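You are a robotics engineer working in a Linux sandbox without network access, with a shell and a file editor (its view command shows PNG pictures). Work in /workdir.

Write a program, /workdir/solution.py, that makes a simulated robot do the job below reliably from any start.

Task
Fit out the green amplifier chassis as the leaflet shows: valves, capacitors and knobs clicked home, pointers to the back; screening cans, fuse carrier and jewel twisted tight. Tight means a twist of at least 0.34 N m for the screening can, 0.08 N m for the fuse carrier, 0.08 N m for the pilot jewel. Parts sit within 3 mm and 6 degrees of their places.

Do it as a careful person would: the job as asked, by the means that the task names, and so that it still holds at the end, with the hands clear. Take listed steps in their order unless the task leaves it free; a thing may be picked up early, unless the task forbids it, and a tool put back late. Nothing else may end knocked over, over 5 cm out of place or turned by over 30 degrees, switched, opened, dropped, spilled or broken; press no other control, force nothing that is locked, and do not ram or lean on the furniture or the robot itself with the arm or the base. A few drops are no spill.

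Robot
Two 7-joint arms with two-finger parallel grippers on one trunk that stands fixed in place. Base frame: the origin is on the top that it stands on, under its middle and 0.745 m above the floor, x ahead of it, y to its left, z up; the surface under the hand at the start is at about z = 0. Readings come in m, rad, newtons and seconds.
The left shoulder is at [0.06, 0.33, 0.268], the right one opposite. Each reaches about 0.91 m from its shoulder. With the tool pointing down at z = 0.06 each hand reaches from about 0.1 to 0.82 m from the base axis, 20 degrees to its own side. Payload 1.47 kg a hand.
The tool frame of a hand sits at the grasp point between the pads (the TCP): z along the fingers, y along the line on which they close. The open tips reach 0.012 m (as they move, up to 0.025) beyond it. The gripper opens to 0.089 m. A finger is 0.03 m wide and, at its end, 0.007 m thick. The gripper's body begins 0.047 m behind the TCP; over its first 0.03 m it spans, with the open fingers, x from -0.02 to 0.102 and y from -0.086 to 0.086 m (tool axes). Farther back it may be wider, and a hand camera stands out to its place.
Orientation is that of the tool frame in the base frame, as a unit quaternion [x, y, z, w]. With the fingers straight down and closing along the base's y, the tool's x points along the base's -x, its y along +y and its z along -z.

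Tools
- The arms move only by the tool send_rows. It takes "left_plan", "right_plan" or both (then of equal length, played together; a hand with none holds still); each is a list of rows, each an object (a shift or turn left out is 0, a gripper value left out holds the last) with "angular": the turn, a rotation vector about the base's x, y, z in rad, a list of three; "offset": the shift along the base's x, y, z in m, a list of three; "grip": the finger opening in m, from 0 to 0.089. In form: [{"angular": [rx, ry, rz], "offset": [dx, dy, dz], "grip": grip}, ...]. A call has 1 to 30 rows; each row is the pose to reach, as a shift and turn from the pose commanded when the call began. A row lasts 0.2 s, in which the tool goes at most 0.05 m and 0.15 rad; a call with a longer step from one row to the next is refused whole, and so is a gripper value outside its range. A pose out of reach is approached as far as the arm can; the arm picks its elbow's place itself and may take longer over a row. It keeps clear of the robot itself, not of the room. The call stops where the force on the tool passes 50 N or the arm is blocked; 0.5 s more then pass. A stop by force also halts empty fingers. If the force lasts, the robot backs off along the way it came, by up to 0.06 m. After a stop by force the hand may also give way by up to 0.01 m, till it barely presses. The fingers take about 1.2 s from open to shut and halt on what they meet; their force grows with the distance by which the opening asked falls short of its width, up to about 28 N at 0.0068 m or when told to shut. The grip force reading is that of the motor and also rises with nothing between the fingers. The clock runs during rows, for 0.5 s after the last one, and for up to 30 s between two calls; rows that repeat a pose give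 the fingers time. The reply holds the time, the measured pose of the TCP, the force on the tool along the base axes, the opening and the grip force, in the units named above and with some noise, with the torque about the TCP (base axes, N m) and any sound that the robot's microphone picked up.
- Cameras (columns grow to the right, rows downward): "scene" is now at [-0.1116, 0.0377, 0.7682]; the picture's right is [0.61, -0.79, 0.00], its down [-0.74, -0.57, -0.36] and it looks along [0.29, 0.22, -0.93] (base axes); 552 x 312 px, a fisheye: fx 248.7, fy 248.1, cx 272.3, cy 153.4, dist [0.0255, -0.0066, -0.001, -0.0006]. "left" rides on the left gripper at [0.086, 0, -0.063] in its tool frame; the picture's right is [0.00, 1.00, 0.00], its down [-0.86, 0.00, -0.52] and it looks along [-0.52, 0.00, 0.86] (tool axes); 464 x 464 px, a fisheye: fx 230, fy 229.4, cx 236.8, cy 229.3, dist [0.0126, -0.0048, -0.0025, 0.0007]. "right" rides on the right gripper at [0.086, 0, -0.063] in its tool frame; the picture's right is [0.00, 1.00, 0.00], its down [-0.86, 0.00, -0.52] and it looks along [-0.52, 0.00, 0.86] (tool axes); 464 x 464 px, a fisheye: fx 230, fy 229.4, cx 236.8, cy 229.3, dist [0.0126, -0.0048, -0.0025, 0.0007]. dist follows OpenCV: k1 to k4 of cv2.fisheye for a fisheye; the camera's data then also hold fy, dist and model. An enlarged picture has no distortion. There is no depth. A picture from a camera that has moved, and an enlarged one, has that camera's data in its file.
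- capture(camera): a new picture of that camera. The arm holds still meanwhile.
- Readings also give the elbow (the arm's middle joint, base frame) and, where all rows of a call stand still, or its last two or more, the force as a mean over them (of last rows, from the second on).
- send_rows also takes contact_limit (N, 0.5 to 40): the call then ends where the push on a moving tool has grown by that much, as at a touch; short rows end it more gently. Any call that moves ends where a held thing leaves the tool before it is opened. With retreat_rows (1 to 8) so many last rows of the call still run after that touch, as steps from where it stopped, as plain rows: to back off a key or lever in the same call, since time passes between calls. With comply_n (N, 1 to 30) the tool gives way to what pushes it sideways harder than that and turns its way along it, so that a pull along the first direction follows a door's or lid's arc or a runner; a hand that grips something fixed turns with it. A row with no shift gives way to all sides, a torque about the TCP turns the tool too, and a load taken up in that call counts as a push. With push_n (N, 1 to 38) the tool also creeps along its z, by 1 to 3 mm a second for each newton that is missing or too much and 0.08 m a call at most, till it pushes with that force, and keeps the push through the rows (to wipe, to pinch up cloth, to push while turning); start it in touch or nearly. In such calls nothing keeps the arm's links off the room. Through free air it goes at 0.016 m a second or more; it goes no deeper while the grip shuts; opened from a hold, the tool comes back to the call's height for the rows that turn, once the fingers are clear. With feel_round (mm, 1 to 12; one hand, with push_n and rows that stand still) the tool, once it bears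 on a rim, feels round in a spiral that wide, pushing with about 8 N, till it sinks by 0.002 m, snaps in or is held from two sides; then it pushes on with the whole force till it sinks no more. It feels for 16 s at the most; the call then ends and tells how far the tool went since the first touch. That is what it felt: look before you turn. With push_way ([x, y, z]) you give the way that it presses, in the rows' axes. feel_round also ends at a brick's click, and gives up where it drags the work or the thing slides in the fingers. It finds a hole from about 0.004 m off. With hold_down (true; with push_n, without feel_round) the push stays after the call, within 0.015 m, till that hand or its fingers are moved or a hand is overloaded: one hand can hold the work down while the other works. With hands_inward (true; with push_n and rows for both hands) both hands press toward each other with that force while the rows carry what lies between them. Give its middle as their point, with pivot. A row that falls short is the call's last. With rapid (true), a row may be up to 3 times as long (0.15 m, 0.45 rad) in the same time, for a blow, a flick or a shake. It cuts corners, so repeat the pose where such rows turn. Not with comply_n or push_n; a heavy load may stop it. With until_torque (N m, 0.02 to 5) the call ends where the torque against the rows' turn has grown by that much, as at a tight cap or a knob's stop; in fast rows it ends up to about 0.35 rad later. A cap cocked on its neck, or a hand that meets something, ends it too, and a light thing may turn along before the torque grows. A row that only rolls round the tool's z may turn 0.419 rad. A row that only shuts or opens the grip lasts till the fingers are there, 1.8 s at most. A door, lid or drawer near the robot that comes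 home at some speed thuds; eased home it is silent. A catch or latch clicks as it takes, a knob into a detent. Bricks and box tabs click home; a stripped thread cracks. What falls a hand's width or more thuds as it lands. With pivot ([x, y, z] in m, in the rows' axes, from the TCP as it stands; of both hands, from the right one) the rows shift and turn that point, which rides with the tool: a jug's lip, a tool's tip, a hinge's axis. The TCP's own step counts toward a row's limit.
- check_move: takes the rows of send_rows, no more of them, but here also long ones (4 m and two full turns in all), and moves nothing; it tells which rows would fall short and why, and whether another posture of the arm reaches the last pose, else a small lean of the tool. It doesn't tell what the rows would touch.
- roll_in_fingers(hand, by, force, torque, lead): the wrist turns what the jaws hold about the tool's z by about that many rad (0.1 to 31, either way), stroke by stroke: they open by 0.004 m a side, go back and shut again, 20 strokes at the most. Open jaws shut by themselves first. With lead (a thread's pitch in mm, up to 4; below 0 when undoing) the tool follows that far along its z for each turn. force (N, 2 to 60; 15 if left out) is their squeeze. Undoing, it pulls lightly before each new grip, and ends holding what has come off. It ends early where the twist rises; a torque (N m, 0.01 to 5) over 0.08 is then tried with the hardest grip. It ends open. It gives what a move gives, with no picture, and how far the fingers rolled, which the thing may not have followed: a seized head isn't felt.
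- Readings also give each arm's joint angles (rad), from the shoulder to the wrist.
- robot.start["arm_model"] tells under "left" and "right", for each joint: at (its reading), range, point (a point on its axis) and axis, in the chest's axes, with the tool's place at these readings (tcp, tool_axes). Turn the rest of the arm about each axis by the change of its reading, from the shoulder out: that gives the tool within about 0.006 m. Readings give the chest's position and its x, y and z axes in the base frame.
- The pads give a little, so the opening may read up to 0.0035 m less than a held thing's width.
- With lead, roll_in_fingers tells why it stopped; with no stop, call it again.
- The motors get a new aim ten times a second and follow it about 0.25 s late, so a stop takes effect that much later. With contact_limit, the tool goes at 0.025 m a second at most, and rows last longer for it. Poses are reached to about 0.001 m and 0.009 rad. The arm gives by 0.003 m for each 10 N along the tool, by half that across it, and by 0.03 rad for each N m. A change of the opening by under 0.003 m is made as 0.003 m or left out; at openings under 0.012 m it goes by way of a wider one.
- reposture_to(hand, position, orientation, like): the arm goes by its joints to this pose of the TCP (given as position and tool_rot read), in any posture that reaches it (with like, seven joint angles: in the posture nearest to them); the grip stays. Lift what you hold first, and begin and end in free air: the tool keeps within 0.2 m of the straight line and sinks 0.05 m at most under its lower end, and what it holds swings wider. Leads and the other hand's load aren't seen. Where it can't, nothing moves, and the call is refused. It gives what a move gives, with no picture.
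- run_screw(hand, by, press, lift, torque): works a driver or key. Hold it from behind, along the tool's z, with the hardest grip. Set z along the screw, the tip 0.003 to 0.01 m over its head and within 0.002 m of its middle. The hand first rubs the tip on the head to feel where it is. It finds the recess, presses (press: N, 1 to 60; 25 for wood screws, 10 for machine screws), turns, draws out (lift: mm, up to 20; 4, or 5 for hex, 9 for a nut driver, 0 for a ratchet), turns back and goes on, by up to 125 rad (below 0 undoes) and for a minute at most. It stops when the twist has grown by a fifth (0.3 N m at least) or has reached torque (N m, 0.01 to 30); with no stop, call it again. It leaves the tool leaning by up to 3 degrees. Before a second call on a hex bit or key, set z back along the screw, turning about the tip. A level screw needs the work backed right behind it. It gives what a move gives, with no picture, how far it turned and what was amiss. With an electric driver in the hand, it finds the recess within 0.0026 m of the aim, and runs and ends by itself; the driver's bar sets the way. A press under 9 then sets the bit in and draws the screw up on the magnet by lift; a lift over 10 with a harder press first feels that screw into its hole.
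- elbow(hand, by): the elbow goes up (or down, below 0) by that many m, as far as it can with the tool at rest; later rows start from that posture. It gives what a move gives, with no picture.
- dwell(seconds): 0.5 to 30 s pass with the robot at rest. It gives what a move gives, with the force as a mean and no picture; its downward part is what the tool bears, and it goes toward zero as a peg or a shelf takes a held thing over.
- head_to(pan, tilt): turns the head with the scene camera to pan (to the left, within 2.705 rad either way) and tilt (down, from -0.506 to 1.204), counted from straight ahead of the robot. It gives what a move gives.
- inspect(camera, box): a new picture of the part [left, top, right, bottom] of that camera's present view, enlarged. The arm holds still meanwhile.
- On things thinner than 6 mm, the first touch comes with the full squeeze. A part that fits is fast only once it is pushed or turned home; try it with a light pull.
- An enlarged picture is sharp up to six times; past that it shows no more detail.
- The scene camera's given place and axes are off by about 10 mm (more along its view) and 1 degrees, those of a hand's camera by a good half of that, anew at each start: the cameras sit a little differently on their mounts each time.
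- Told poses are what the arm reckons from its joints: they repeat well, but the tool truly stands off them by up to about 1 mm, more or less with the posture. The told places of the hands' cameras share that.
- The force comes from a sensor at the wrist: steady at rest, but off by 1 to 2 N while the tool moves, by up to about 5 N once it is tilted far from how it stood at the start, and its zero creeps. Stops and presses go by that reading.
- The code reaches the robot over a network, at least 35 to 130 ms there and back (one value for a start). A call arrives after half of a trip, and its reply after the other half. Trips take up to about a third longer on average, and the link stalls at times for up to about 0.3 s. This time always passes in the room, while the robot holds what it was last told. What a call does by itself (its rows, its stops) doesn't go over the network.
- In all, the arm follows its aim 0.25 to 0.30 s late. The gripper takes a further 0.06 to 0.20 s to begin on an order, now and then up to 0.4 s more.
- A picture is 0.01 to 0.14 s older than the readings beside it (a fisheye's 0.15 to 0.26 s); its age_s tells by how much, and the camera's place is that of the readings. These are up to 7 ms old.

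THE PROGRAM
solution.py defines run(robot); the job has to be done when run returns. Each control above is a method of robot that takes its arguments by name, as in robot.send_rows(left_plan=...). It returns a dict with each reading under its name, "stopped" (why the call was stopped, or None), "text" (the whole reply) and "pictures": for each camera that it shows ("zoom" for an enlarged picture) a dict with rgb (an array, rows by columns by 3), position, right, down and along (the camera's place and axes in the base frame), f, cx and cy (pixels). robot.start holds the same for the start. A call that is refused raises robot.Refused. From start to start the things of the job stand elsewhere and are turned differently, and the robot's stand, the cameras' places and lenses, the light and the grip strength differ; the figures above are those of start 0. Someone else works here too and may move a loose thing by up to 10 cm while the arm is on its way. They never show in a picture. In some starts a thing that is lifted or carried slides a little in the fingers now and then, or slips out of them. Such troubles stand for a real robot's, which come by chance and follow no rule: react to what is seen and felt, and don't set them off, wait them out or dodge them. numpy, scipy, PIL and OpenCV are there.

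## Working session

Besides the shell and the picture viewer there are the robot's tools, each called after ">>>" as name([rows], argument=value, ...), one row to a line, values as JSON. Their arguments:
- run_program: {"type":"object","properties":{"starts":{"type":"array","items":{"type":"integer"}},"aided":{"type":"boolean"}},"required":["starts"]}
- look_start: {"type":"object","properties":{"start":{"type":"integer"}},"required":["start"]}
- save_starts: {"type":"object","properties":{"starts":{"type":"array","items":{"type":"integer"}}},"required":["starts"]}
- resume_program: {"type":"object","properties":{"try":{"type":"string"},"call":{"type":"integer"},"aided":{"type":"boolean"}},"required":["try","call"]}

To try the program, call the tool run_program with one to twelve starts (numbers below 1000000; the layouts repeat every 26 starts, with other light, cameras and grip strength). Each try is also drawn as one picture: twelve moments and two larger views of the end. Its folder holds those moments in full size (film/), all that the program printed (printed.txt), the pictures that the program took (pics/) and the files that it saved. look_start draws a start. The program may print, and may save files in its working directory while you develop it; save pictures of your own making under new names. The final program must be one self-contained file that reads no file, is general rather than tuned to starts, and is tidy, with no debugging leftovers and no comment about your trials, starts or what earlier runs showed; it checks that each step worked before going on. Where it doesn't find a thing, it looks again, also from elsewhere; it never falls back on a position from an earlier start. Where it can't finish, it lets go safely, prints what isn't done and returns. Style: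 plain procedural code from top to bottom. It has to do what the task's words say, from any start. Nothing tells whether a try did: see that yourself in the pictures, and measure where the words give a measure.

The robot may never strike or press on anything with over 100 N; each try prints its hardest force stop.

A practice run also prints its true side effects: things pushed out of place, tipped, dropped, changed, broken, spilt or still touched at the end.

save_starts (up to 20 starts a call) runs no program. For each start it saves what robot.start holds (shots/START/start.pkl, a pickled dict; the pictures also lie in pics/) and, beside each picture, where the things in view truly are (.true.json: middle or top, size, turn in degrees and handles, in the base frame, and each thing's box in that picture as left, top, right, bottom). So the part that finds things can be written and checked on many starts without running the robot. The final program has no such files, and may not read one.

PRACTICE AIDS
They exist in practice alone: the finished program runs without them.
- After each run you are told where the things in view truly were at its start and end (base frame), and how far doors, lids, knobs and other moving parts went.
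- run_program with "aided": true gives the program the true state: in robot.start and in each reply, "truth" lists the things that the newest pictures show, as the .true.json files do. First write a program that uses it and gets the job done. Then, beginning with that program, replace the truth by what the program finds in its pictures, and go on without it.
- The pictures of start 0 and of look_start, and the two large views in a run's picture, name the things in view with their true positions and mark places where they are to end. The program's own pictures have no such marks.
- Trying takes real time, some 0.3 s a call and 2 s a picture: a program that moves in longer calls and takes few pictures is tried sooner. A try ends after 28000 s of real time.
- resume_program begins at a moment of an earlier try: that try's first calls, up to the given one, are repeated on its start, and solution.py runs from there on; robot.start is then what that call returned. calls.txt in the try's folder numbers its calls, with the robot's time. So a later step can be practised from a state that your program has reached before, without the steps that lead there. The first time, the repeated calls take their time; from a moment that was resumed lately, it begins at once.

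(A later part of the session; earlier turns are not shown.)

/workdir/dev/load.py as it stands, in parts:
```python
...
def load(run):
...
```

```bash
cd /workdir; python3 - <<'EOF'
import pickle,numpy as np
R=pickle.load(open('dev/exg0.pkl','rb'))+pickle.load(open('dev/exg1.pkl','rb'))
def f(r): return '%s n%d %s at %s credit %.2f %s old %.1f err %.1f/%.1f mist %d fixed %d'%(r['run'],r['n'],r['kind'],r['at'],r['credit'],r['ms'],r['old'],r['err'],r['olderr'],r['mistaken'],r['fixed'])
for r in sorted([r for r in R if not r['real']],key=lambda r:-r['credit'])[:22]: print(f(r))
print()
for r in sorted([r for r in R if r['real']],key=lambda r:r['credit'])[:16]: print(f(r))
EOF
cat dev/build.sh; sed -n 1,200p dev/mock.py | cut -c1-220
```

```text
030_start29 n792 can at [318.  71.  27.] credit 1.34 [1.3, 1.3, 1.2, 1.2] old 1.2 err 256.6/256.6 mist 1 fixed 0
030_start29 n733 can at [ -60. -312.   17.] credit 1.21 [1.2, 1.1, 1.2, 1.1] old 1.1 err 329.1/329.1 mist 1 fixed 0
032_start53 n164 knob at [-112. -149.   21.] credit 1.12 [1.1, 1.1] old 1.1 err 407.8/407.8 mist 1 fixed 0
031_start29 n533 can at [-133. -238.   15.] credit 1.05 [-0.7, 1.0, 1.0, 0.8] old 0.8 err 85.1/85.2 mist 1 fixed 0
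032_start53 n182 fuse at [-313. -168.   20.] credit 0.91 [1.0, 0.9] old 0.9 err 551.1/551.1 mist 1 fixed 0
023_start8 n173 small valve at [-74. -59.  26.] credit 0.70 [-4.0, 0.7] old 1.3 err 151.2/151.3 mist 0 fixed 1
030_start29 n763 can at [-101. -271.   48.] credit 0.69 [0.7, 0.7, 0.5, 0.4] old 0.4 err 301.7/301.7 mist 0 fixed 0
023_start1 n172 knob at [-341. -128.   25.] credit 0.59 [1.0, -0.2, -0.8] old -0.8 err 638.0/638.0 mist 1 fixed 0
032_start53 n188 footed valve at [-327. -135.   28.] credit 0.44 [-0.1, 0.4] old 0.5 err 10.9/10.7 mist 0 fixed 0
024_start1 n169 knob at [-330. -158.   14.] credit 0.35 [0.7, 0.1] old 0.1 err 623.1/623.1 mist 1 fixed 1
032_start52 n165 knob at [-231. -130.   23.] credit 0.32 [0.7] old 0.7 err 498.0/497.9 mist 1 fixed 0
023_start6 n127 small valve at [-27. -79.  25.] credit 0.11 [0.1, 0.1] old 0.7 err 198.1/198.1 mist 0 fixed 1
024_start2 n355 small valve at [ 68. -77.  26.] credit 0.06 [0.0, 0.1] old 0.7 err 292.3/292.3 mist 0 fixed 1
032_start37 n229 knob at [-215.  203.    8.] credit 0.02 [0.2, 0.0, -0.0] old 0.1 err 495.7/495.6 mist 1 fixed 0
024_start2 n391 small valve at [-130.  -78.   18.] credit -0.06 [0.1, -0.1, -0.3] old 0.3 err 98.5/98.5 mist 0 fixed 1
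023_start5 n114 small valve at [ 154. -117.   18.] credit -0.08 [0.1, -0.1] old 0.5 err 380.8/380.8 mist 1 fixed 0
024_start7 n253 can at [-176.  197.    8.] credit -0.14 [-0.0, -0.2, -0.1, -0.2] old -0.3 err 129.8/129.8 mist 0 fixed 0
023_start5 n169 small valve at [-59. -79.  28.] credit -0.16 [-0.5, -0.2] old 0.4 err 165.2/165.3 mist 0 fixed 1
032_start75 n357 can at [182. 220.   7.] credit -0.17 [0.2, -0.9, -0.7, -0.5] old -0.5 err 164.7/164.7 mist 0 fixed 0
023_start7 n265 can at [ -2. 195.  14.] credit -0.19 [-0.4, -0.2, -0.3, -0.4] old -0.4 err 68.6/68.4 mist 0 fixed 0
024_start1 n196 small valve at [-122. -122.   22.] credit -0.24 [0.2] old 0.6 err 114.8/115.3 mist 1 fixed 0
023_start8 n180 small valve at [-127.  -78.   24.] credit -0.26 [0.1, -0.5] old 0.1 err 99.5/99.5 mist 0 fixed 1

030_start30 n120 can at [174.   5.  27.] credit 0.48 [0.4, 0.5] old 0.5 err 1.8/1.8 mist 0 fixed 0
032_start52 n390 can at [-259. -269.   35.] credit 0.53 [0.2, 0.5] old 0.5 err 0.6/0.6 mist 0 fixed 0
026_start42 n108 can at [384. -62.  27.] credit 0.54 [0.7, 0.5] old 0.5 err 2.1/2.2 mist 0 fixed 0
032_start56 n114 can at [174.   5.  27.] credit 0.55 [0.3, 0.6] old 0.5 err 1.7/1.7 mist 0 fixed 0
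023_start7 n293 can at [490. -65.  15.] credit 0.64 [0.6, -0.1, 0.6] old 0.6 err 0.8/0.9 mist 0 fixed 0
030_start51 n206 can at [-29. 162.  15.] credit 0.65 [0.7, 0.6] old 0.6 err 1.9/2.0 mist 0 fixed 0
032_start29 n112 can at [287. 109.  27.] credit 0.72 [0.6, 0.7] old 0.7 err 1.4/1.4 mist 0 fixed 0
024_start7 n446 can at [490. -64.  15.] credit 0.75 [-0.3, 0.3, 0.8] old 0.7 err 1.0/1.0 mist 0 fixed 0
032_start55 n243 can at [240.  36.  27.] credit 0.75 [0.6, 0.8] old 0.7 err 0.8/0.8 mist 0 fixed 0
026_start36 n744 can at [306. 214.  15.] credit 0.79 [0.8, 0.8] old 0.8 err 0.6/0.6 mist 0 fixed 0
026_start41 n139 small valve at [-223.   -5.   49.] credit 0.80 [1.2, 0.8] old 0.8 err 0.7/0.7 mist 0 fixed 0
030_start31 n145 small valve at [-223.   -5.   49.] credit 0.81 [1.2, 0.8] old 0.8 err 0.3/0.3 mist 0 fixed 0
030_start47 n143 can at [151. 145.  22.] credit 0.81 [0.8, 0.8] old 0.8 err 1.2/1.2 mist 0 fixed 0
024_start7 n875 can at [464.   4.  15.] credit 0.82 [1.2, 0.7] old 0.7 err 1.3/1.3 mist 0 fixed 0
030_start46 n177 small valve at [-223.   -5.   49.] credit 0.83 [1.2, 0.7] old 0.7 err 0.7/0.8 mist 0 fixed 0
026_start26 n199 small valve at [-223.   -5.   49.] credit 0.84 [1.2, 0.7] old 0.8 err 0.9/0.9 mist 0 fixed 0
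#!/bin/bash
cd /workdir; cat dev/src/[a-y]_*.py dev/src/z_dev.py "$@" > solution.py; python3 -c "import ast;ast.parse(open('solution.py').read())"
"""kinematic stand-in for the robot: tests planning and travel over the layouts"""
exec(open('/workdir/dev/load.py').read()); exec(open('/workdir/dev/lay.py').read())
v=enter(load('022_start0')[0]); M={}; OUT=[]
class Robot:
    class Refused(Exception): pass
    def reply(s,stopped=None,text=''):
        p,R=forward('left',M['q'])[:2]
        return {'left_joint angles':M['q'],'left_position':p,'left_tool_rot':Rotation.from_matrix(R).as_quat(),'left_finger_gap':M['gap'],'stopped':stopped,'text':text,'left_ft_force':[0,0,0],'left_torque':[0,0,0]}
    def dwell(s,seconds): return s.reply()
    def roll_in_fingers(s,**k): M['gap']+=0.008; return s.reply(text='twist')
    def reposture_to(s,hand,position,like,orientation):
        q=follow(hand,np.array(like),np.array(position),Rotation.from_quat(orientation).as_matrix())
        if q is None: OUT.append('ref'); raise s.Refused()
        M['q']=q; M['n']+=1; return s.reply()
    def send_rows(s,left_plan,push_n=None,until_torque=None,**k):
        p,R=forward('left',M['q'])[:2]
        if until_torque: return s.reply('torque')
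        if push_n:
            h=HELD['left']; d=carried('left')['at'][2]-(SEATED[h['kind']]+TWISTED.get(h['kind'],0))*MM; left_plan=[{'offset':[0,0,-min(d,0.02)]}]
        for r in left_plan:
            if 'grip' in r: M['gap']=r['grip'] or M['width']
            else:
                q=follow('left',M['q'],p+r.get('offset',0),turn(r.get('angular',[0,0,0]))@R)
                if q is None: OUT.append('short'); break
                M['q']=q
        return s.reply(text='heard: snap' if push_n and d<0.02 and h['kind'] not in TWISTED else '')
_pick=pick
def pick(hand,part,found): M['width']=found['width']; return _pick(hand,part,found)
_gfa=grip_from_above
def grip_from_above(hand,part,*a):
    M['width']=2*max(r for r,_,_ in HULLS[part['kind']])*MM; ok=_gfa(hand,part,*a)
    if not ok: OUT.append('NOTWIST')
    return ok
close_view=lambda *a:None
def examine(hand,part):
    if not look_at(hand,middle_of(part),0.19,UP,[part]): OUT.append('NOLOOK')
    a=part['axes']
    if part.get('moves'):
        if a[2,2]>0.5: part.update(axes=frame(UP,a[:,0]),at=vec(*part['at'][:2],floor_under(part['at'])))
        elif part['kind']=='knob' and abs(a[2,2])<0.5:
            z=unit(a[:,2]*(1,1,0)); x=np.cross(UP,z); x*=np.sign(x@a[:,0]); B=np.c_[x,np.cross(z,x),z]; sg=np.sign(B[2,1])
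            B=B@turn([0.3*sg,0,0]) if RANDOM.random()<0.5 else B@turn([0.17*sg,0,0])@about_z(-0.33*sg)
            n=placed('knob',middle_of(part),B); n['at']=n['at']+UP*(floor_under(n['at'])-corners_of(n)[:,2].min()); part.update(n); assert B[2,2]<0
    part.update(examined=True,sure=True,doubt=part.get('doubt',0)); part.setdefault('brown',False); return True
survey=lambda *a:[]
def dbg(*a):
    t=' '.join(map(str,a)).strip()
    if t.startswith('fit plan'): OUT.append('F%s'%t.split()[-1])
    elif t.startswith('rest plan'): OUT.append('r')
    elif t.startswith(('travel','pick failed','NO PLAN','INSERT','FAILED')): 
        OUT.append('<t%s>'%t.split()[2] if t.startswith('travel') else '<'+' '.join(t.split())[:12]+'>')
        if len(OUT)>150: raise TimeoutError
def dbg_step(kind,place): OUT.append('|'+kind[:2])
WAYS=[]
_fw=find_way
def find_way(hand,start,goal,balls,solids):
    w=_fw(hand,start,goal,balls,solids)
    if w is None and not(WAYS and np.allclose(WAYS[-1][0],start)): WAYS.append((start,goal,balls,solids))
    return w
def scatter(rng):
    """the other worker: shift parts by up to 10 cm onto level ground"""
    for p in PARTS:
        if p['kind']=='small valve' or p['axes'][2,2]>0.9 and p['kind']=='footed valve' or rng.random()>0.35: continue
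        for _ in range(30):
            a=rng.uniform(0,6.3); m=middle_of(p)+rng.uniform(0.03,0.1)*vec(np.cos(a),np.sin(a),0)
            ax=p['axes'] if p['kind']=='knob' or abs(p['axes'][2,2])>0.9 else frame(p['axes'][:,2]*(1,1,0))
            n=placed(p['kind'],m,about_z(rng.uniform(-0.5,0.5))@ax); F={floor_under(c) for c in corners_of(n)}
            if len(F)>1 or max(F)>0.02: continue
            n['at']=n['at']+UP*(max(F)-corners_of(n)[:,2].min()); b=part_balls(n)
            if min(distance(b[:,:3],s).min() for s in obstacles('left',[p,'board','label']))>0.008: p.update(n); break
def play(s,flip,seed=None):
    PARTS[:]=layout(s,flip); HELD.clear(); OUT.clear(); t0=time.time(); hand='left'
    M.update(q=vec(-0.9,-0.5,0.5,2.08,0.28,1.55,2.7),gap=0.088,n=0); NOW['robot']=Robot(); NOW.update(NOW['robot'].reply()); NOW['right_joint angles']=PARKED['right']
    if seed is not None: scatter(np.random.default_rng(seed))
    for p in PARTS: p.update(examined=True,sure=True,doubt=0); p.setdefault('brown',False)
    clear_the_back(hand)
    for kind in ORDER:
        for place in PLACES[kind]:
            dbg_step(kind,place)
            if [p for p in loose(kind) if p['brown']==(place==BROWN_SOCKET)] and not fit(hand,kind,place): OUT.append('!!FAILED %s'%[(in_bench(middle_of(p)).round(),p['axes'][:,2].round(1)) for p in loose(kind)])
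    print(s,flip,seed,'%.0fs'%(time.time()-t0),M['n'],''.join(OUT),flush=True)
if __name__=='__main__':
    for a in sys.argv[1:]:
        try: play(*map(int,a.split(',')))
        except TimeoutError: print(a,'STUCK',''.join(OUT)[:300],flush=True)
        pickle.dump(WAYS,open('/workdir/dev/ways_%s.pkl'%sys.argv[1],'wb'))
```

```bash
cd /workdir; export OMP_NUM_THREADS=1; (python3 dev/mock.py 0,0 3,1,1 5,0,2 7,1,3 11,0,4 > dev/a.txt 2>&1 &) ; python3 dev/mock.py 1,1 2,0,5 8,0,6 18,1,7 21,0,8 > dev/b.txt 2>&1; sleep 15; cat dev/a.txt dev/b.txt | cut -c1-260; cp -r dev/src dev/src_033; dev/build.sh; cat dev/src/z_dev.py | cut -c1-200
```

```text
0 0 None 19s 96 r|knF7|knF7|knrF0|knrF0|je|fuF60|carF52|carF0|smF0|smF0|smF0|caF0|caF52|carF53|foF52|foF52|foF52
3 1 1 18s 96 r|knF0|knF0|knF7|knF0|je|furF37|carF60|carF52|smF0|smF0|smF0|caF0|caF45|caF38|foF0|foF60|foF52
5 0 2 22s 98 r|knF0|knF0|knF8|knrrF0|je|fuF60|caF45|carF45|smF0|smF0|smF0|caF60|carF53|carF45|foF45|foF52|foF45
7 1 3 16s 92 r|knF0|knF0|knF15|knrF0|je|fuF53|caF45|carF60|smF0|smF0|smF0|caF52|carF45|carF60|foF0|foF52|foF45
11 0 4 14s 92 r|knF0|knF0|knF0|knF0|je|fuF60|caF60|carF52|smF0|smF0|smF0|caF45|caF45|caF60|foF45|foF52|forF60
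1 1 None 16s 92 |knF0|knF0|knF7|knrrF0|je|fuF60|caF45|carF52|smF0|smF0|smF0|caF60|caF60|carF45|foF45|foF60|foF60
2 0 5 18s 94 |knF0|knF0|knF0|knrF0|je|fuF52|caF52|carF52|smF0|smF0|smF0|caF45|caF45|carF60|foF0|foF52short|forF60
8 0 6 21s 86 |knF0|knF0|knF0|knF15|je|fuF45<t0><t1>|caF52|carF0|smF0|smF0|smF0|caF0|caF60|caF60|foF45|foF52|foF52
18 1 7 52s 80 |knF0|knF0|knF0|knrF0|je|fuF45|caF60|caF52|smF0|smF0|smF0|carF60|carF45|ca<NO PLAN 1 0><NO PLAN 1 0>!!FAILED [(array([-17., 231.,  15.]), array([-0.8, -0.6,  0. ]))]|foF60|foF60|foF52
21 0 8 16s 90 r|knF0|knF0|knF0|knF8|je|furF52|carF52|carF45|smF0|smF0|smF0|caF0|caF30|caF60|foF52|foF60|foF0
import pickle, time, traceback
np.set_printoptions(precision=2, suppress=True, linewidth=170)
LOG=[]; DEV={'n':0,'out':open('dbg.txt','w'),'ims':[],'cpu':time.process_time()}
KIND={'pointer knob':'knob','pilot jewel':'jewel','fuse carrier':'fuse','tall can capacitor':'capacitor','small glass valve':'small valve','screening can':'can','black-footed valve':'footed valve','br
def dbg(*a):
    print('%4d %6.1f'%(DEV['n'],NOW.get('clock',0)),*a,file=DEV['out'],flush=True)
_call=call
def call(name, **a):
    q0={h:joints_of(h) for h in HANDS}; DEV['n']+=1
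    try: r=_call(name,**a)
    except Exception as e:
        DEV['refused']=DEV.get('refused',0)+1; DEV['n']-=1
        if name!='reposture_to': dbg('REFUSED',name,str(e)[:200])
        raise
    if name=='reposture_to':
        h=a['hand']; err=np.abs(joints_of(h)-a['like']).max()
        if err>0.5 or r['stopped']: dbg('  SWING %s dq %.2f err %.2f'%(h,np.abs(q0[h]-a['like']).max(),err),(1000*(pose_of(h)[0]-a['position'])).round(1),r['stopped'] or '')
    elif r.get('stopped'): dbg('  STOP',name,r['stopped'][:160])
    if heard(r) and 'push_n' not in a: dbg('  HEARD',name,heard(r))
    return r
def dbg_keep(view,tag,**k):
    if view is None: return None
    v={a:b for a,b in view.items() if a!='rgb'}; v.update(k); v['tag']=tag; v['png']=cv2.imencode('.png',view['rgb'])[1]; v['truth']=NOW.get('truth'); v['clock']=NOW['clock']; v['n']=DEV['n']
    for h in HANDS: v[h]=(pose_of(h),joints_of(h),gap_of(h))
    v['bench']=(BENCH['origin'],BENCH['yaw']); v['solids']=dict(BENCH['solids']); v['parts']=[dict(p) for p in PARTS]; v['held']=dict(HELD.get('left',{}))
    v['mounts']={h:{a:b for a,b in m.items() if a!='rgb'} for h,m in MOUNTS.items()}; LOG.append(v); return view
def dbg_pictures(pictures,wides):
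    for p,c in pictures: dbg_keep(p,'tile',point=c)
    for w in wides: dbg_keep(w,'wide')
    dbg('survey',len(pictures),'tiles; leaflet','leaflet foot' in BENCH['solids'])
def dbg_err(p,axes=None):
    T=[t for t in NOW.get('truth') or [] if KIND.get(t['name'])==p['kind']]
    m=middle_of(p)+(p['axes'][:,0]*0.0023 if p['kind']=='knob' else 0)
    if not T: return ''
    t=min(T,key=lambda t:np.linalg.norm(m-t['centre'])); e=(m-t['centre'])/MM
    return 'err %s tilt %.0f/%d'%((e if axes is None else e@axes).round(1),np.degrees(np.arccos(np.clip(p['axes'][2,2],-1,1))),t['tilt'])
def dbg_fit(tag,fit,views,shift=None,was=None,axes=None):
    s='  %s %s %s sc %.0f col %.2f sh %.2f %s'%(tag,fit['kind'],in_bench(middle_of(fit)).round(),fit['score'],fit['colour'],fit['sharp'],dbg_err(fit,axes))+(' vote %.1f'%fit['vote'] if tag[0]=='e' and
    if shift is not None: s+=' shift %s'%(shift/MM).round(1)
    if was is not None: s+=' | moved %s rot %s was sh %.2f %s'%(((middle_of(fit)-middle_of(was))@axes/MM).round(1),np.degrees(turn_between(was['axes'],fit['axes'])@axes).round(1),was['sharp'],dbg_err(
    dbg(s); w=views[-1]; im=w['rgb'].copy()
    for p,c in ((was,(0,255,255)),(fit,(255,255,0))):
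        o=p and outline(w,p)
        if o:
            for u in project(w,o[0]): cv2.circle(im,tuple(np.int32(u*16).tolist()),10,c,-1,cv2.LINE_AA,4)
    cv2.putText(im,'%d %s'%(DEV['n'],tag),(3,18),0,0.6,(255,255,0),1,cv2.LINE_AA); DEV['ims'].append((DEV['n'],tag,cv2.imencode('.jpg',im[:,:,::-1])[1]))
def dbg_stock():
    dbg('STOCK',{k:sum(p['kind']==k for p in PARTS) for k in PLACES},'unsure',[p['kind'] for p in PARTS if not p['sure']],'cpu %.0f'%(time.process_time()-DEV['cpu']))
def dbg_step(kind,place):
    dbg('STEP',kind,place[:2],'ref',DEV.get('refused',0),'cpu %.0f'%(time.process_time()-DEV['cpu']))
    DEV.setdefault('states',{})[DEV['n']]=pickle.dumps((dict(BENCH),PARTS,MOUNTS,kind,place))
_run=run
def run(robot):
    try: _run(robot)
    except Exception:
        dbg(traceback.format_exc()); print(traceback.format_exc()[-400:])
    finally:
        pickle.dump(LOG,open('log.pkl','wb')); pickle.dump(DEV['ims'],open('ims.pkl','wb')); pickle.dump(DEV.get('states'),open('states.pkl','wb'))

def dbg_yaw(hand,part):
    if not NOW.get('truth'): return ''
    call('capture',camera=hand); T=[t for t in NOW.get('truth') or [] if t['name']=='screening can']
    return min(T,key=lambda t:np.linalg.norm(middle_of(part)-t['centre']))['yaw'] if T else ''
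```

>>> run_program(starts=[37,52,53,59,60,61,62,63,64,65,66,67], aided=true)

```text
start 37: the program ran to its end; ended at 1305 s after 785 calls; force stops 0; side effects: none; picture: runs/033_start37/film.png
truly, at the start (base frame, m): brown-footed valve middle [0.827, 0.438, 0.025], turned -79.0 degrees; black-footed valve middle [0.429, 0.395, 0.028], turned 101.0 degrees; black-footed valve middle [0.533, 0.586, 0.022], turned 86.0 degrees; small glass valve middle [0.66, 0.361, 0.049], turned -135.0 degrees; screening can middle [0.486, 0.055, 0.015], turned -68.0 degrees; small glass valve middle [0.61, 0.411, 0.049], turned -135.0 degrees; screening can middle [0.178, -0.078, 0.014], turned -128.0 degrees; small glass valve middle [0.561, 0.46, 0.049], turned -135.0 degrees; screening can middle [0.215, 0.164, 0.027], turned -73.0 degrees; tall can capacitor middle [0.771, 0.292, 0.017], turned 74.0 degrees; tall can capacitor middle [0.736, 0.488, 0.03], turned -33.0 degrees; pointer knob middle [0.304, 0.04, 0.023], turned 81.0 degrees; pointer knob middle [0.226, 0.098, 0.023], turned 70.0 degrees; pointer knob middle [0.229, -0.104, 0.011], turned 28.0 degrees; pointer knob middle [0.238, 0.291, 0.011], turned 58.0 degrees; fuse carrier middle [0.14, 0.091, 0.024], turned 48.0 degrees
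truly, at the end (base frame, m): brown-footed valve middle [0.539, 0.344, 0.109], turned 84.0 degrees; black-footed valve middle [0.501, 0.306, 0.109], turned 113.0 degrees; black-footed valve middle [0.462, 0.268, 0.11], turned 61.0 degrees; small glass valve middle [0.358, 0.163, 0.098], turned -75.0 degrees; screening can middle [0.423, 0.228, 0.099], turned 151.0 degrees; screening can middle [0.358, 0.163, 0.099], turned 107.0 degrees; screening can middle [0.39, 0.195, 0.099], turned 170.0 degrees; tall can capacitor middle [0.479, 0.199, 0.098], turned -108.0 degrees; tall can capacitor middle [0.518, 0.238, 0.098], turned -109.0 degrees; pointer knob middle [0.323, 0.201, 0.076], turned -135.0 degrees; pointer knob middle [0.357, 0.235, 0.076], turned -135.0 degrees; pointer knob middle [0.425, 0.303, 0.076], turned -134.0 degrees; pointer knob middle [0.391, 0.269, 0.076], turned -135.0 degrees; fuse carrier middle [0.503, 0.385, 0.081], turned -179.0 degrees; pilot jewel middle [0.464, 0.345, 0.078], turned 76.0 degrees
All parts are fitted.

start 52: the program ran to its end; ended at 1548 s after 874 calls; force stops 0; side effects: none; picture: runs/033_start52/film.png
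truly, at the start (base frame, m): brown-footed valve middle [0.793, 0.419, 0.027], turned 89.0 degrees; black-footed valve middle [0.525, 0.5, 0.028], turned -37.0 degrees; black-footed valve middle [0.367, 0.5, 0.016], turned 17.0 degrees; small glass valve middle [0.66, 0.361, 0.049], turned -135.0 degrees; screening can middle [0.593, 0.18, 0.021], turned 55.0 degrees; small glass valve middle [0.61, 0.411, 0.049], turned -135.0 degrees; screening can middle [0.24, -0.022, 0.027], turned -35.0 degrees; small glass valve middle [0.561, 0.46, 0.049], turned -135.0 degrees; screening can middle [0.072, 0.001, 0.015], turned 24.0 degrees; tall can capacitor middle [0.77, 0.497, 0.029], turned -149.0 degrees; tall can capacitor middle [0.695, 0.557, 0.029], turned -77.0 degrees; pointer knob middle [0.318, -0.102, 0.009], turned -57.0 degrees; pointer knob middle [0.29, -0.001, 0.023], turned 27.0 degrees; pointer knob middle [0.215, -0.072, 0.023], turned 72.0 degrees; pointer knob middle [0.138, 0.198, 0.009], turned 18.0 degrees; fuse carrier middle [0.225, 0.099, 0.024], turned -41.0 degrees
truly, at the end (base frame, m): brown-footed valve middle [0.539, 0.345, 0.109], turned 128.0 degrees; black-footed valve middle [0.501, 0.305, 0.109], turned 103.0 degrees; black-footed valve middle [0.462, 0.267, 0.109], turned 105.0 degrees; small glass valve middle [0.39, 0.195, 0.098], turned -75.0 degrees; screening can middle [0.423, 0.228, 0.099], turned 122.0 degrees; small glass valve middle [0.423, 0.228, 0.098], turned -120.0 degrees; screening can middle [0.39, 0.195, 0.099], turned 155.0 degrees; small glass valve middle [0.358, 0.163, 0.098], turned -135.0 degrees; screening can middle [0.358, 0.163, 0.099], turned -103.0 degrees; tall can capacitor middle [0.479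, 0.199, 0.099], turned 163.0 degrees; tall can capacitor middle [0.518, 0.238, 0.098], turned 162.0 degrees; pointer knob middle [0.391, 0.269, 0.076], turned -135.0 degrees; pointer knob middle [0.323, 0.201, 0.076], turned -135.0 degrees; pointer knob middle [0.357, 0.235, 0.076], turned -135.0 degrees; pointer knob middle [0.425, 0.303, 0.076], turned -135.0 degrees; fuse carrier middle [0.504, 0.385, 0.081], turned -138.0 degrees
All parts are fitted.

start 53: the program ran to its end; ended at 1303 s after 780 calls; force stops 0; side effects: none; picture: runs/033_start53/film.png
truly, at the start (base frame, m): brown-footed valve middle [0.734, 0.475, 0.028], turned 24.0 degrees; black-footed valve middle [0.436, 0.43, 0.027], turned 60.0 degrees; black-footed valve middle [0.581, 0.581, 0.027], turned -112.0 degrees; small glass valve middle [0.66, 0.361, 0.049], turned -135.0 degrees; screening can middle [0.457, -0.05, 0.015], turned 131.0 degrees; small glass valve middle [0.61, 0.411, 0.049], turned -135.0 degrees; screening can middle [0.223, 0.086, 0.027], turned 175.0 degrees; small glass valve middle [0.561, 0.46, 0.049], turned -135.0 degrees; screening can middle [0.216, 0.287, 0.015], turned -116.0 degrees; tall can capacitor middle [0.799, 0.466, 0.029], turned -132.0 degrees; tall can capacitor middle [0.719, 0.563, 0.028], turned 71.0 degrees; pointer knob middle [0.294, -0.078, 0.023], turned -17.0 degrees; pointer knob middle [0.162, -0.069, 0.009], turned 38.0 degrees; pointer knob middle [0.273, -0.027, 0.023], turned 104.0 degrees; pointer knob middle [0.121, 0.167, 0.011], turned -117.0 degrees; fuse carrier middle [0.224, 0.152, 0.024], turned 48.0 degrees
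truly, at the end (base frame, m): brown-footed valve middle [0.54, 0.344, 0.109], turned 104.0 degrees; black-footed valve middle [0.462, 0.266, 0.109], turned 107.0 degrees; black-footed valve middle [0.501, 0.305, 0.109], turned 84.0 degrees; screening can middle [0.358, 0.162, 0.099], turned 129.0 degrees; small glass valve middle [0.358, 0.162, 0.098], turned -135.0 degrees; screening can middle [0.423, 0.227, 0.099], turned -8.0 degrees; screening can middle [0.39, 0.195, 0.099], turned 139.0 degrees; tall can capacitor middle [0.479, 0.198, 0.098], turned -100.0 degrees; tall can capacitor middle [0.518, 0.238, 0.098], turned -173.0 degrees; pointer knob middle [0.358, 0.235, 0.076], turned -135.0 degrees; pointer knob middle [0.425, 0.303, 0.076], turned -135.0 degrees; pointer knob middle [0.324, 0.201, 0.076], turned -135.0 degrees; pointer knob middle [0.391, 0.269, 0.076], turned -135.0 degrees; fuse carrier middle [0.504, 0.384, 0.081], turned 122.0 degrees; pilot jewel middle [0.464, 0.345, 0.078], turned 29.0 degrees
The knob slipped out of the fingers.
All parts are fitted.

start 59: the program ran to its end; ended at 1700 s after 1006 calls; force stops 0; side effects: none; picture: runs/033_start59/film.png
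truly, at the start (base frame, m): brown-footed valve middle [0.738, 0.469, 0.028], turned -165.0 degrees; black-footed valve middle [0.414, 0.456, 0.024], turned 93.0 degrees; black-footed valve middle [0.609, 0.508, 0.06], turned -135.0 degrees; small glass valve middle [0.66, 0.361, 0.049], turned -135.0 degrees; screening can middle [0.603, 0.181, 0.017], turned -73.0 degrees; small glass valve middle [0.61, 0.411, 0.049], turned -135.0 degrees; screening can middle [0.065, -0.05, 0.015], turned -161.0 degrees; small glass valve middle [0.561, 0.46, 0.049], turned -135.0 degrees; screening can middle [0.057, 0.125, 0.015], turned 159.0 degrees; tall can capacitor middle [0.798, 0.401, 0.026], turned -62.0 degrees; tall can capacitor middle [0.726, 0.596, 0.017], turned 85.0 degrees; pointer knob middle [0.331, -0.03, 0.023], turned -146.0 degrees; pointer knob middle [0.268, -0.083, 0.023], turned -5.0 degrees; pointer knob middle [0.178, 0.023, 0.023], turned -35.0 degrees; pointer knob middle [0.302, 0.358, 0.011], turned -109.0 degrees; fuse carrier middle [0.143, 0.135, 0.024], turned 92.0 degrees
truly, at the end (base frame, m): brown-footed valve middle [0.54, 0.345, 0.109], turned 103.0 degrees; black-footed valve middle [0.501, 0.305, 0.109], turned 67.0 degrees; black-footed valve middle [0.462, 0.267, 0.109], turned -135.0 degrees; screening can middle [0.423, 0.228, 0.099], turned 18.0 degrees; screening can middle [0.391, 0.195, 0.099], turned -177.0 degrees; screening can middle [0.358, 0.163, 0.099], turned -131.0 degrees; tall can capacitor middle [0.519, 0.238, 0.098], turned -98.0 degrees; tall can capacitor middle [0.479, 0.199, 0.098], turned 161.0 degrees; pointer knob middle [0.324, 0.201, 0.076], turned -135.0 degrees; pointer knob middle [0.358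, 0.235, 0.076], turned -135.0 degrees; pointer knob middle [0.426, 0.303, 0.076], turned -135.0 degrees; pointer knob middle [0.392, 0.269, 0.076], turned -135.0 degrees; fuse carrier middle [0.504, 0.385, 0.081], turned 72.0 degrees; pilot jewel middle [0.464, 0.345, 0.078], turned 108.0 degrees
All parts are fitted.

start 60: the program ran to its end; ended at 1735 s after 1039 calls; force stops 0; side effects: none; picture: runs/033_start60/film.png
truly, at the start (base frame, m): brown-footed valve middle [0.741, 0.455, 0.028], turned 50.0 degrees; black-footed valve middle [0.5, 0.552, 0.022], turned 84.0 degrees; black-footed valve middle [0.372, 0.481, 0.016], turned -17.0 degrees; small glass valve middle [0.66, 0.361, 0.049], turned -135.0 degrees; screening can middle [0.424, -0.008, 0.015], turned -27.0 degrees; small glass valve middle [0.61, 0.411, 0.049], turned -135.0 degrees; screening can middle [0.296, 0.097, 0.047], turned -135.0 degrees; small glass valve middle [0.561, 0.46, 0.049], turned -135.0 degrees; screening can middle [0.153, 0.233, 0.015], turned 139.0 degrees; tall can capacitor middle [0.676, 0.516, 0.03], turned -129.0 degrees; tall can capacitor middle [0.872, 0.594, 0.018], turned 67.0 degrees; pointer knob middle [0.327, 0.049, 0.023], turned 40.0 degrees; pointer knob middle [0.322, -0.004, 0.023], turned -131.0 degrees; pointer knob middle [0.181, 0.026, 0.023], turned -39.0 degrees; pointer knob middle [0.124, 0.177, 0.011], turned 108.0 degrees; fuse carrier middle [0.105, 0.09, 0.024], turned 73.0 degrees
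truly, at the end (base frame, m): brown-footed valve middle [0.539, 0.344, 0.109], turned 105.0 degrees; black-footed valve middle [0.501, 0.305, 0.109], turned 97.0 degrees; black-footed valve middle [0.462, 0.267, 0.109], turned -149.0 degrees; screening can middle [0.39, 0.195, 0.099], turned -151.0 degrees; small glass valve middle [0.423, 0.228, 0.098], turned -81.0 degrees; screening can middle [0.423, 0.228, 0.099], turned 143.0 degrees; small glass valve middle [0.39, 0.195, 0.098], turned -136.0 degrees; screening can middle [0.358, 0.162, 0.099], turned 133.0 degrees; tall can capacitor middle [0.479, 0.199, 0.098], turned -79.0 degrees; tall can capacitor middle [0.518, 0.238, 0.098], turned -7.0 degrees; pointer knob middle [0.425, 0.303, 0.076], turned -135.0 degrees; pointer knob middle [0.323, 0.201, 0.076], turned -136.0 degrees; pointer knob middle [0.391, 0.269, 0.076], turned -135.0 degrees; pointer knob middle [0.357, 0.235, 0.076], turned -135.0 degrees; fuse carrier middle [0.503, 0.384, 0.081], turned 102.0 degrees; pilot jewel middle [0.464, 0.345, 0.078], turned -155.0 degrees
The knob slipped out of the fingers.
All parts are fitted.

start 61: the program ran to its end; ended at 1294 s after 736 calls; force stops 0; side effects: none; picture: runs/033_start61/film.png
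truly, at the start (base frame, m): brown-footed valve middle [0.8, 0.465, 0.028], turned 39.0 degrees; black-footed valve middle [0.46, 0.457, 0.028], turned 112.0 degrees; black-footed valve middle [0.412, 0.395, 0.027], turned 26.0 degrees; small glass valve middle [0.66, 0.361, 0.049], turned -135.0 degrees; screening can middle [0.532, 0.12, 0.021], turned 7.0 degrees; small glass valve middle [0.61, 0.411, 0.049], turned -135.0 degrees; screening can middle [0.224, 0.107, 0.027], turned 127.0 degrees; small glass valve middle [0.561, 0.46, 0.049], turned -135.0 degrees; screening can middle [0.298, 0.31, 0.026], turned -63.0 degrees; tall can capacitor middle [0.8, 0.324, 0.017], turned 112.0 degrees; tall can capacitor middle [0.733, 0.328, 0.025], turned -87.0 degrees; pointer knob middle [0.348, -0.09, 0.009], turned -53.0 degrees; pointer knob middle [0.258, -0.107, 0.023], turned -114.0 degrees; pointer knob middle [0.361, 0.003, 0.023], turned 127.0 degrees; pointer knob middle [0.123, 0.112, 0.023], turned 147.0 degrees; fuse carrier middle [0.212, 0.157, 0.024], turned 90.0 degrees
truly, at the end (base frame, m): brown-footed valve middle [0.54, 0.344, 0.109], turned 103.0 degrees; black-footed valve middle [0.462, 0.267, 0.109], turned 113.0 degrees; black-footed valve middle [0.501, 0.306, 0.109], turned 100.0 degrees; screening can middle [0.423, 0.228, 0.099], turned 2.0 degrees; screening can middle [0.358, 0.162, 0.099], turned 82.0 degrees; screening can middle [0.39, 0.195, 0.099], turned 154.0 degrees; tall can capacitor middle [0.518, 0.238, 0.098], turned 2.0 degrees; tall can capacitor middle [0.479, 0.199, 0.098], turned -117.0 degrees; pointer knob middle [0.425, 0.303, 0.076], turned -134.0 degrees; pointer knob middle [0.358, 0.235, 0.076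], turned -135.0 degrees; pointer knob middle [0.324, 0.201, 0.076], turned -135.0 degrees; pointer knob middle [0.391, 0.269, 0.076], turned -135.0 degrees; fuse carrier middle [0.503, 0.385, 0.081], turned 120.0 degrees; pilot jewel middle [0.464, 0.345, 0.078], turned 175.0 degrees
All parts are fitted.

start 62: the program ran to its end; ended at 1251 s after 743 calls; force stops 0; side effects: none; picture: runs/033_start62/film.png
truly, at the start (base frame, m): brown-footed valve middle [0.844, 0.254, 0.016], turned -43.0 degrees; black-footed valve middle [0.658, 0.459, 0.06], turned -135.0 degrees; black-footed valve middle [0.504, 0.644, 0.016], turned -101.0 degrees; small glass valve middle [0.66, 0.361, 0.049], turned -135.0 degrees; screening can middle [0.563, 0.152, 0.021], turned -85.0 degrees; small glass valve middle [0.61, 0.411, 0.049], turned -135.0 degrees; screening can middle [0.423, -0.023, 0.015], turned -8.0 degrees; small glass valve middle [0.561, 0.46, 0.049], turned -135.0 degrees; screening can middle [0.106, 0.182, 0.015], turned 6.0 degrees; tall can capacitor middle [0.766, 0.454, 0.03], turned -176.0 degrees; tall can capacitor middle [0.683, 0.54, 0.047], turned -135.0 degrees; pointer knob middle [0.316, 0.088, 0.023], turned -134.0 degrees; pointer knob middle [0.224, -0.04, 0.023], turned 53.0 degrees; pointer knob middle [0.165, -0.049, 0.009], turned 165.0 degrees; pointer knob middle [0.327, 0.32, 0.023], turned 88.0 degrees; fuse carrier middle [0.126, 0.059, 0.024], turned -32.0 degrees
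truly, at the end (base frame, m): brown-footed valve middle [0.54, 0.345, 0.109], turned -74.0 degrees; black-footed valve middle [0.462, 0.266, 0.109], turned -135.0 degrees; black-footed valve middle [0.501, 0.305, 0.109], turned 102.0 degrees; screening can middle [0.423, 0.228, 0.099], turned -6.0 degrees; screening can middle [0.358, 0.162, 0.099], turned -61.0 degrees; small glass valve middle [0.358, 0.162, 0.098], turned -120.0 degrees; screening can middle [0.391, 0.195, 0.099], turned -143.0 degrees; tall can capacitor middle [0.479, 0.199, 0.098], turned -150.0 degrees; tall can capacitor middle [0.519, 0.238, 0.098], turned -60.0 degrees; pointer knob middle [0.358, 0.235, 0.076], turned -135.0 degrees; pointer knob middle [0.324, 0.201, 0.076], turned -135.0 degrees; pointer knob middle [0.425, 0.303, 0.076], turned -134.0 degrees; pointer knob middle [0.392, 0.269, 0.076], turned -135.0 degrees; fuse carrier middle [0.504, 0.385, 0.081], turned 108.0 degrees; pilot jewel middle [0.464, 0.345, 0.078], turned 104.0 degrees
All parts are fitted.

start 63: the program ran to its end; ended at 1347 s after 811 calls; force stops 0; side effects: none; picture: runs/033_start63/film.png
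truly, at the start (base frame, m): brown-footed valve middle [0.827, 0.438, 0.025], turned -79.0 degrees; black-footed valve middle [0.429, 0.395, 0.028], turned 101.0 degrees; black-footed valve middle [0.533, 0.586, 0.022], turned 86.0 degrees; small glass valve middle [0.66, 0.361, 0.049], turned -135.0 degrees; screening can middle [0.486, 0.055, 0.015], turned -68.0 degrees; small glass valve middle [0.61, 0.411, 0.049], turned -135.0 degrees; screening can middle [0.178, -0.078, 0.014], turned -128.0 degrees; small glass valve middle [0.561, 0.46, 0.049], turned -135.0 degrees; screening can middle [0.215, 0.164, 0.027], turned -73.0 degrees; tall can capacitor middle [0.771, 0.292, 0.017], turned 74.0 degrees; tall can capacitor middle [0.736, 0.488, 0.03], turned -33.0 degrees; pointer knob middle [0.304, 0.04, 0.023], turned 81.0 degrees; pointer knob middle [0.226, 0.098, 0.023], turned 70.0 degrees; pointer knob middle [0.229, -0.104, 0.011], turned 28.0 degrees; pointer knob middle [0.238, 0.291, 0.011], turned 58.0 degrees; fuse carrier middle [0.14, 0.091, 0.024], turned 48.0 degrees
truly, at the end (base frame, m): brown-footed valve middle [0.54, 0.345, 0.109], turned 111.0 degrees; black-footed valve middle [0.501, 0.306, 0.109], turned 111.0 degrees; black-footed valve middle [0.462, 0.267, 0.109], turned 67.0 degrees; small glass valve middle [0.358, 0.163, 0.098], turned -74.0 degrees; screening can middle [0.423, 0.228, 0.099], turned -89.0 degrees; screening can middle [0.358, 0.163, 0.099], turned 91.0 degrees; screening can middle [0.39, 0.195, 0.099], turned -104.0 degrees; tall can capacitor middle [0.479, 0.199, 0.098], turned -106.0 degrees; tall can capacitor middle [0.518, 0.238, 0.098], turned 92.0 degrees; pointer knob middle [0.323, 0.201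, 0.076], turned -135.0 degrees; pointer knob middle [0.357, 0.235, 0.076], turned -135.0 degrees; pointer knob middle [0.425, 0.303, 0.076], turned -135.0 degrees; pointer knob middle [0.391, 0.269, 0.076], turned -135.0 degrees; fuse carrier middle [0.503, 0.385, 0.081], turned 157.0 degrees; pilot jewel middle [0.464, 0.345, 0.078], turned 70.0 degrees
The capacitor slipped out of the fingers.
All parts are fitted.

start 64: the program ran to its end; ended at 1208 s after 718 calls; force stops 0; side effects: none; picture: runs/033_start64/film.png
truly, at the start (base frame, m): brown-footed valve middle [0.791, 0.3, 0.016], turned 112.0 degrees; black-footed valve middle [0.537, 0.579, 0.024], turned 93.0 degrees; black-footed valve middle [0.448, 0.418, 0.028], turned 115.0 degrees; small glass valve middle [0.66, 0.361, 0.049], turned -135.0 degrees; screening can middle [0.38, 0.017, 0.026], turned 174.0 degrees; small glass valve middle [0.61, 0.411, 0.049], turned -135.0 degrees; screening can middle [0.145, 0.009, 0.027], turned -131.0 degrees; small glass valve middle [0.561, 0.46, 0.049], turned -135.0 degrees; screening can middle [0.085, 0.169, 0.015], turned 117.0 degrees; tall can capacitor middle [0.742, 0.446, 0.029], turned -139.0 degrees; tall can capacitor middle [0.683, 0.54, 0.047], turned -135.0 degrees; pointer knob middle [0.296, 0.124, 0.023], turned 35.0 degrees; pointer knob middle [0.338, 0.094, 0.023], turned 113.0 degrees; pointer knob middle [0.256, 0.089, 0.023], turned -107.0 degrees; pointer knob middle [0.269, 0.328, 0.011], turned -85.0 degrees; fuse carrier middle [0.173, 0.192, 0.024], turned 148.0 degrees
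truly, at the end (base frame, m): brown-footed valve middle [0.539, 0.344, 0.109], turned -117.0 degrees; black-footed valve middle [0.462, 0.267, 0.109], turned 69.0 degrees; black-footed valve middle [0.501, 0.306, 0.109], turned 134.0 degrees; screening can middle [0.39, 0.195, 0.099], turned 124.0 degrees; screening can middle [0.358, 0.163, 0.099], turned 74.0 degrees; screening can middle [0.423, 0.228, 0.099], turned -100.0 degrees; tall can capacitor middle [0.478, 0.199, 0.098], turned -76.0 degrees; tall can capacitor middle [0.518, 0.238, 0.098], turned -119.0 degrees; pointer knob middle [0.391, 0.269, 0.076], turned -135.0 degrees; pointer knob middle [0.323, 0.201, 0.076], turned -135.0 degrees; pointer knob middle [0.357, 0.235, 0.076], turned -135.0 degrees; pointer knob middle [0.425, 0.303, 0.076], turned -135.0 degrees; fuse carrier middle [0.503, 0.385, 0.081], turned -176.0 degrees; pilot jewel middle [0.464, 0.345, 0.078], turned -140.0 degrees
All parts are fitted.

start 65: the program ran to its end; ended at 1492 s after 1053 calls; force stops 0; side effects: none; picture: runs/033_start65/film.png
truly, at the start (base frame, m): brown-footed valve middle [0.782, 0.446, 0.028], turned 101.0 degrees; black-footed valve middle [0.402, 0.556, 0.016], turned 80.0 degrees; black-footed valve middle [0.495, 0.478, 0.028], turned 163.0 degrees; small glass valve middle [0.66, 0.361, 0.049], turned -135.0 degrees; screening can middle [0.359, 0.03, 0.027], turned -78.0 degrees; small glass valve middle [0.61, 0.411, 0.049], turned -135.0 degrees; screening can middle [0.281, 0.017, 0.027], turned -170.0 degrees; small glass valve middle [0.561, 0.46, 0.049], turned -135.0 degrees; screening can middle [0.094, 0.172, 0.015], turned -40.0 degrees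; tall can capacitor middle [0.713, 0.341, 0.029], turned 141.0 degrees; tall can capacitor middle [0.72, 0.537, 0.029], turned -173.0 degrees; pointer knob middle [0.183, -0.04, 0.023], turned 103.0 degrees; pointer knob middle [0.376, -0.047, 0.009], turned -36.0 degrees; pointer knob middle [0.277, -0.054, 0.023], turned -106.0 degrees; pointer knob middle [0.212, 0.287, 0.011], turned 26.0 degrees; fuse carrier middle [0.11, 0.125, 0.024], turned -112.0 degrees
truly, at the end (base frame, m): brown-footed valve middle [0.539, 0.345, 0.109], turned 110.0 degrees; black-footed valve middle [0.462, 0.267, 0.109], turned 79.0 degrees; black-footed valve middle [0.501, 0.306, 0.109], turned 103.0 degrees; screening can middle [0.358, 0.163, 0.099], turned 161.0 degrees; screening can middle [0.391, 0.195, 0.099], turned 107.0 degrees; small glass valve middle [0.358, 0.163, 0.098], turned -105.0 degrees; screening can middle [0.423, 0.228, 0.099], turned 11.0 degrees; tall can capacitor middle [0.518, 0.238, 0.098], turned 161.0 degrees; pointer knob middle [0.324, 0.201, 0.076], turned -134.0 degrees; pointer knob middle [0.425, 0.303, 0.076], turned -134.0 degrees; pointer knob middle [0.358, 0.235, 0.076], turned -135.0 degrees; pointer knob middle [0.391, 0.269, 0.076], turned -135.0 degrees; fuse carrier middle [0.503, 0.385, 0.081], turned 106.0 degrees; pilot jewel middle [0.464, 0.345, 0.078], turned 141.0 degrees
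Not done: a capacitor

start 66: the program ran to its end; ended at 1368 s after 813 calls; force stops 0; side effects: none; picture: runs/033_start66/film.png
truly, at the start (base frame, m): brown-footed valve middle [0.893, 0.545, 0.016], turned 36.0 degrees; black-footed valve middle [0.433, 0.524, 0.015], turned 176.0 degrees; black-footed valve middle [0.384, 0.473, 0.015], turned 180.0 degrees; small glass valve middle [0.66, 0.361, 0.049], turned -135.0 degrees; screening can middle [0.465, 0.091, 0.027], turned 90.0 degrees; small glass valve middle [0.61, 0.411, 0.049], turned -135.0 degrees; screening can middle [0.424, 0.015, 0.022], turned 27.0 degrees; small glass valve middle [0.561, 0.46, 0.049], turned -135.0 degrees; screening can middle [0.289, 0.287, 0.026], turned -94.0 degrees; tall can capacitor middle [0.748, 0.381, 0.03], turned 138.0 degrees; tall can capacitor middle [0.733, 0.501, 0.03], turned -104.0 degrees; pointer knob middle [0.164, -0.013, 0.023], turned -165.0 degrees; pointer knob middle [0.253, -0.046, 0.023], turned 4.0 degrees; pointer knob middle [0.302, 0.099, 0.023], turned 13.0 degrees; pointer knob middle [0.081, 0.147, 0.009], turned 136.0 degrees; fuse carrier middle [0.131, 0.215, 0.012], turned 55.0 degrees
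truly, at the end (base frame, m): brown-footed valve middle [0.54, 0.345, 0.109], turned 12.0 degrees; black-footed valve middle [0.501, 0.306, 0.109], turned 126.0 degrees; black-footed valve middle [0.462, 0.268, 0.109], turned 132.0 degrees; screening can middle [0.39, 0.195, 0.099], turned 179.0 degrees; screening can middle [0.423, 0.228, 0.099], turned -105.0 degrees; small glass valve middle [0.358, 0.163, 0.098], turned -135.0 degrees; screening can middle [0.358, 0.163, 0.099], turned 170.0 degrees; tall can capacitor middle [0.479, 0.199, 0.098], turned -90.0 degrees; tall can capacitor middle [0.518, 0.238, 0.098], turned -175.0 degrees; pointer knob middle [0.358, 0.235, 0.076], turned -134.0 degrees; pointer knob middle [0.391, 0.269, 0.076], turned -135.0 degrees; pointer knob middle [0.324, 0.201, 0.076], turned -135.0 degrees; pointer knob middle [0.425, 0.303, 0.076], turned -135.0 degrees; fuse carrier middle [0.504, 0.385, 0.081], turned 178.0 degrees; pilot jewel middle [0.464, 0.345, 0.078], turned 166.0 degrees
All parts are fitted.

start 67: the program ran to its end; ended at 1571 s after 894 calls; force stops 0; side effects: none; picture: runs/033_start67/film.png
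truly, at the start (base frame, m): brown-footed valve middle [0.708, 0.409, 0.06], turned -135.0 degrees; black-footed valve middle [0.512, 0.511, 0.028], turned 115.0 degrees; black-footed valve middle [0.44, 0.453, 0.028], turned 113.0 degrees; small glass valve middle [0.66, 0.361, 0.049], turned -135.0 degrees; screening can middle [0.481, 0.074, 0.021], turned -89.0 degrees; small glass valve middle [0.61, 0.411, 0.049], turned -135.0 degrees; screening can middle [0.255, -0.08, 0.026], turned 103.0 degrees; small glass valve middle [0.561, 0.46, 0.049], turned -135.0 degrees; screening can middle [0.078, 0.233, 0.014], turned -26.0 degrees; tall can capacitor middle [0.815, 0.486, 0.025], turned 83.0 degrees; tall can capacitor middle [0.721, 0.5, 0.03], turned -136.0 degrees; pointer knob middle [0.383, -0.066, 0.009], turned -59.0 degrees; pointer knob middle [0.157, -0.043, 0.009], turned -64.0 degrees; pointer knob middle [0.183, -0.063, 0.011], turned -142.0 degrees; pointer knob middle [0.212, 0.188, 0.023], turned -8.0 degrees; fuse carrier middle [0.158, 0.105, 0.024], turned 174.0 degrees
truly, at the end (base frame, m): brown-footed valve middle [0.54, 0.344, 0.109], turned -168.0 degrees; black-footed valve middle [0.462, 0.267, 0.109], turned 91.0 degrees; black-footed valve middle [0.501, 0.307, 0.11], turned 80.0 degrees; screening can middle [0.39, 0.195, 0.099], turned -111.0 degrees; screening can middle [0.423, 0.228, 0.099], turned -4.0 degrees; small glass valve middle [0.358, 0.163, 0.098], turned -123.0 degrees; screening can middle [0.358, 0.163, 0.099], turned -43.0 degrees; tall can capacitor middle [0.479, 0.199, 0.098], turned -100.0 degrees; tall can capacitor middle [0.518, 0.238, 0.098], turned -104.0 degrees; pointer knob middle [0.391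, 0.269, 0.076], turned -135.0 degrees; pointer knob middle [0.425, 0.303, 0.076], turned -135.0 degrees; pointer knob middle [0.357, 0.235, 0.076], turned -135.0 degrees; pointer knob middle [0.324, 0.201, 0.076], turned -135.0 degrees; fuse carrier middle [0.503, 0.385, 0.081], turned 114.0 degrees; pilot jewel middle [0.464, 0.345, 0.078], turned 174.0 degrees
The can slipped out of the fingers.
All parts are fitted.
```

```bash
cd /workdir; python3 dev/odd.py 033_start65 | grep -v '^tw' | grep -v 'stroke turned' | cut -c1-200 | head -70; cat dev/show.sh
```

```text
== 033_start65
262 knob STOP send_rows stopped in row 2 (left hand): the arm was blocked (arm near the robot's body); the commanded po
262 knob travel failed 0 4 [-1.48 -0.09 1.97 2.86 1.89 -1.25 0.38] [0.2 -0.38 -0.07 2.77 0.09 0.66 -0.71]
274 knob [266 152 8] cost 2.2 -> [440 30 11] [0.9 0.4 0 ]
294 knob [436 32 9] cost 1.6 -> [460 130 15] [-0.4 -0.4 0.8]
460 capa INSERT FAILED
486 capa CHASSIS 4 22 (array([-0.23, -0.01, -0.05]), np.float64(0.07588489922320253))
492 x:capacitor [-244 119 35]
591 capa survey 68 tiles; leaflet True
601 capa NO PLAN 1 1
601 capa NO PLAN 1 0
693 capa survey 68 tiles; leaflet True
781 capa survey 63 tiles; leaflet True
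781 capa NO PLAN 1 0
781 capa FAILED capacitor
show () 
{ 
    awk -v a=$2 -v b=$3 '($1+0>=a && $1+0<=b)' runs/$1/dbg.txt | grep -v 'changed by as much' | sed -E 's/ +/ /g; s/\[ /[/g' | cut -c1-200;
    echo
}
```

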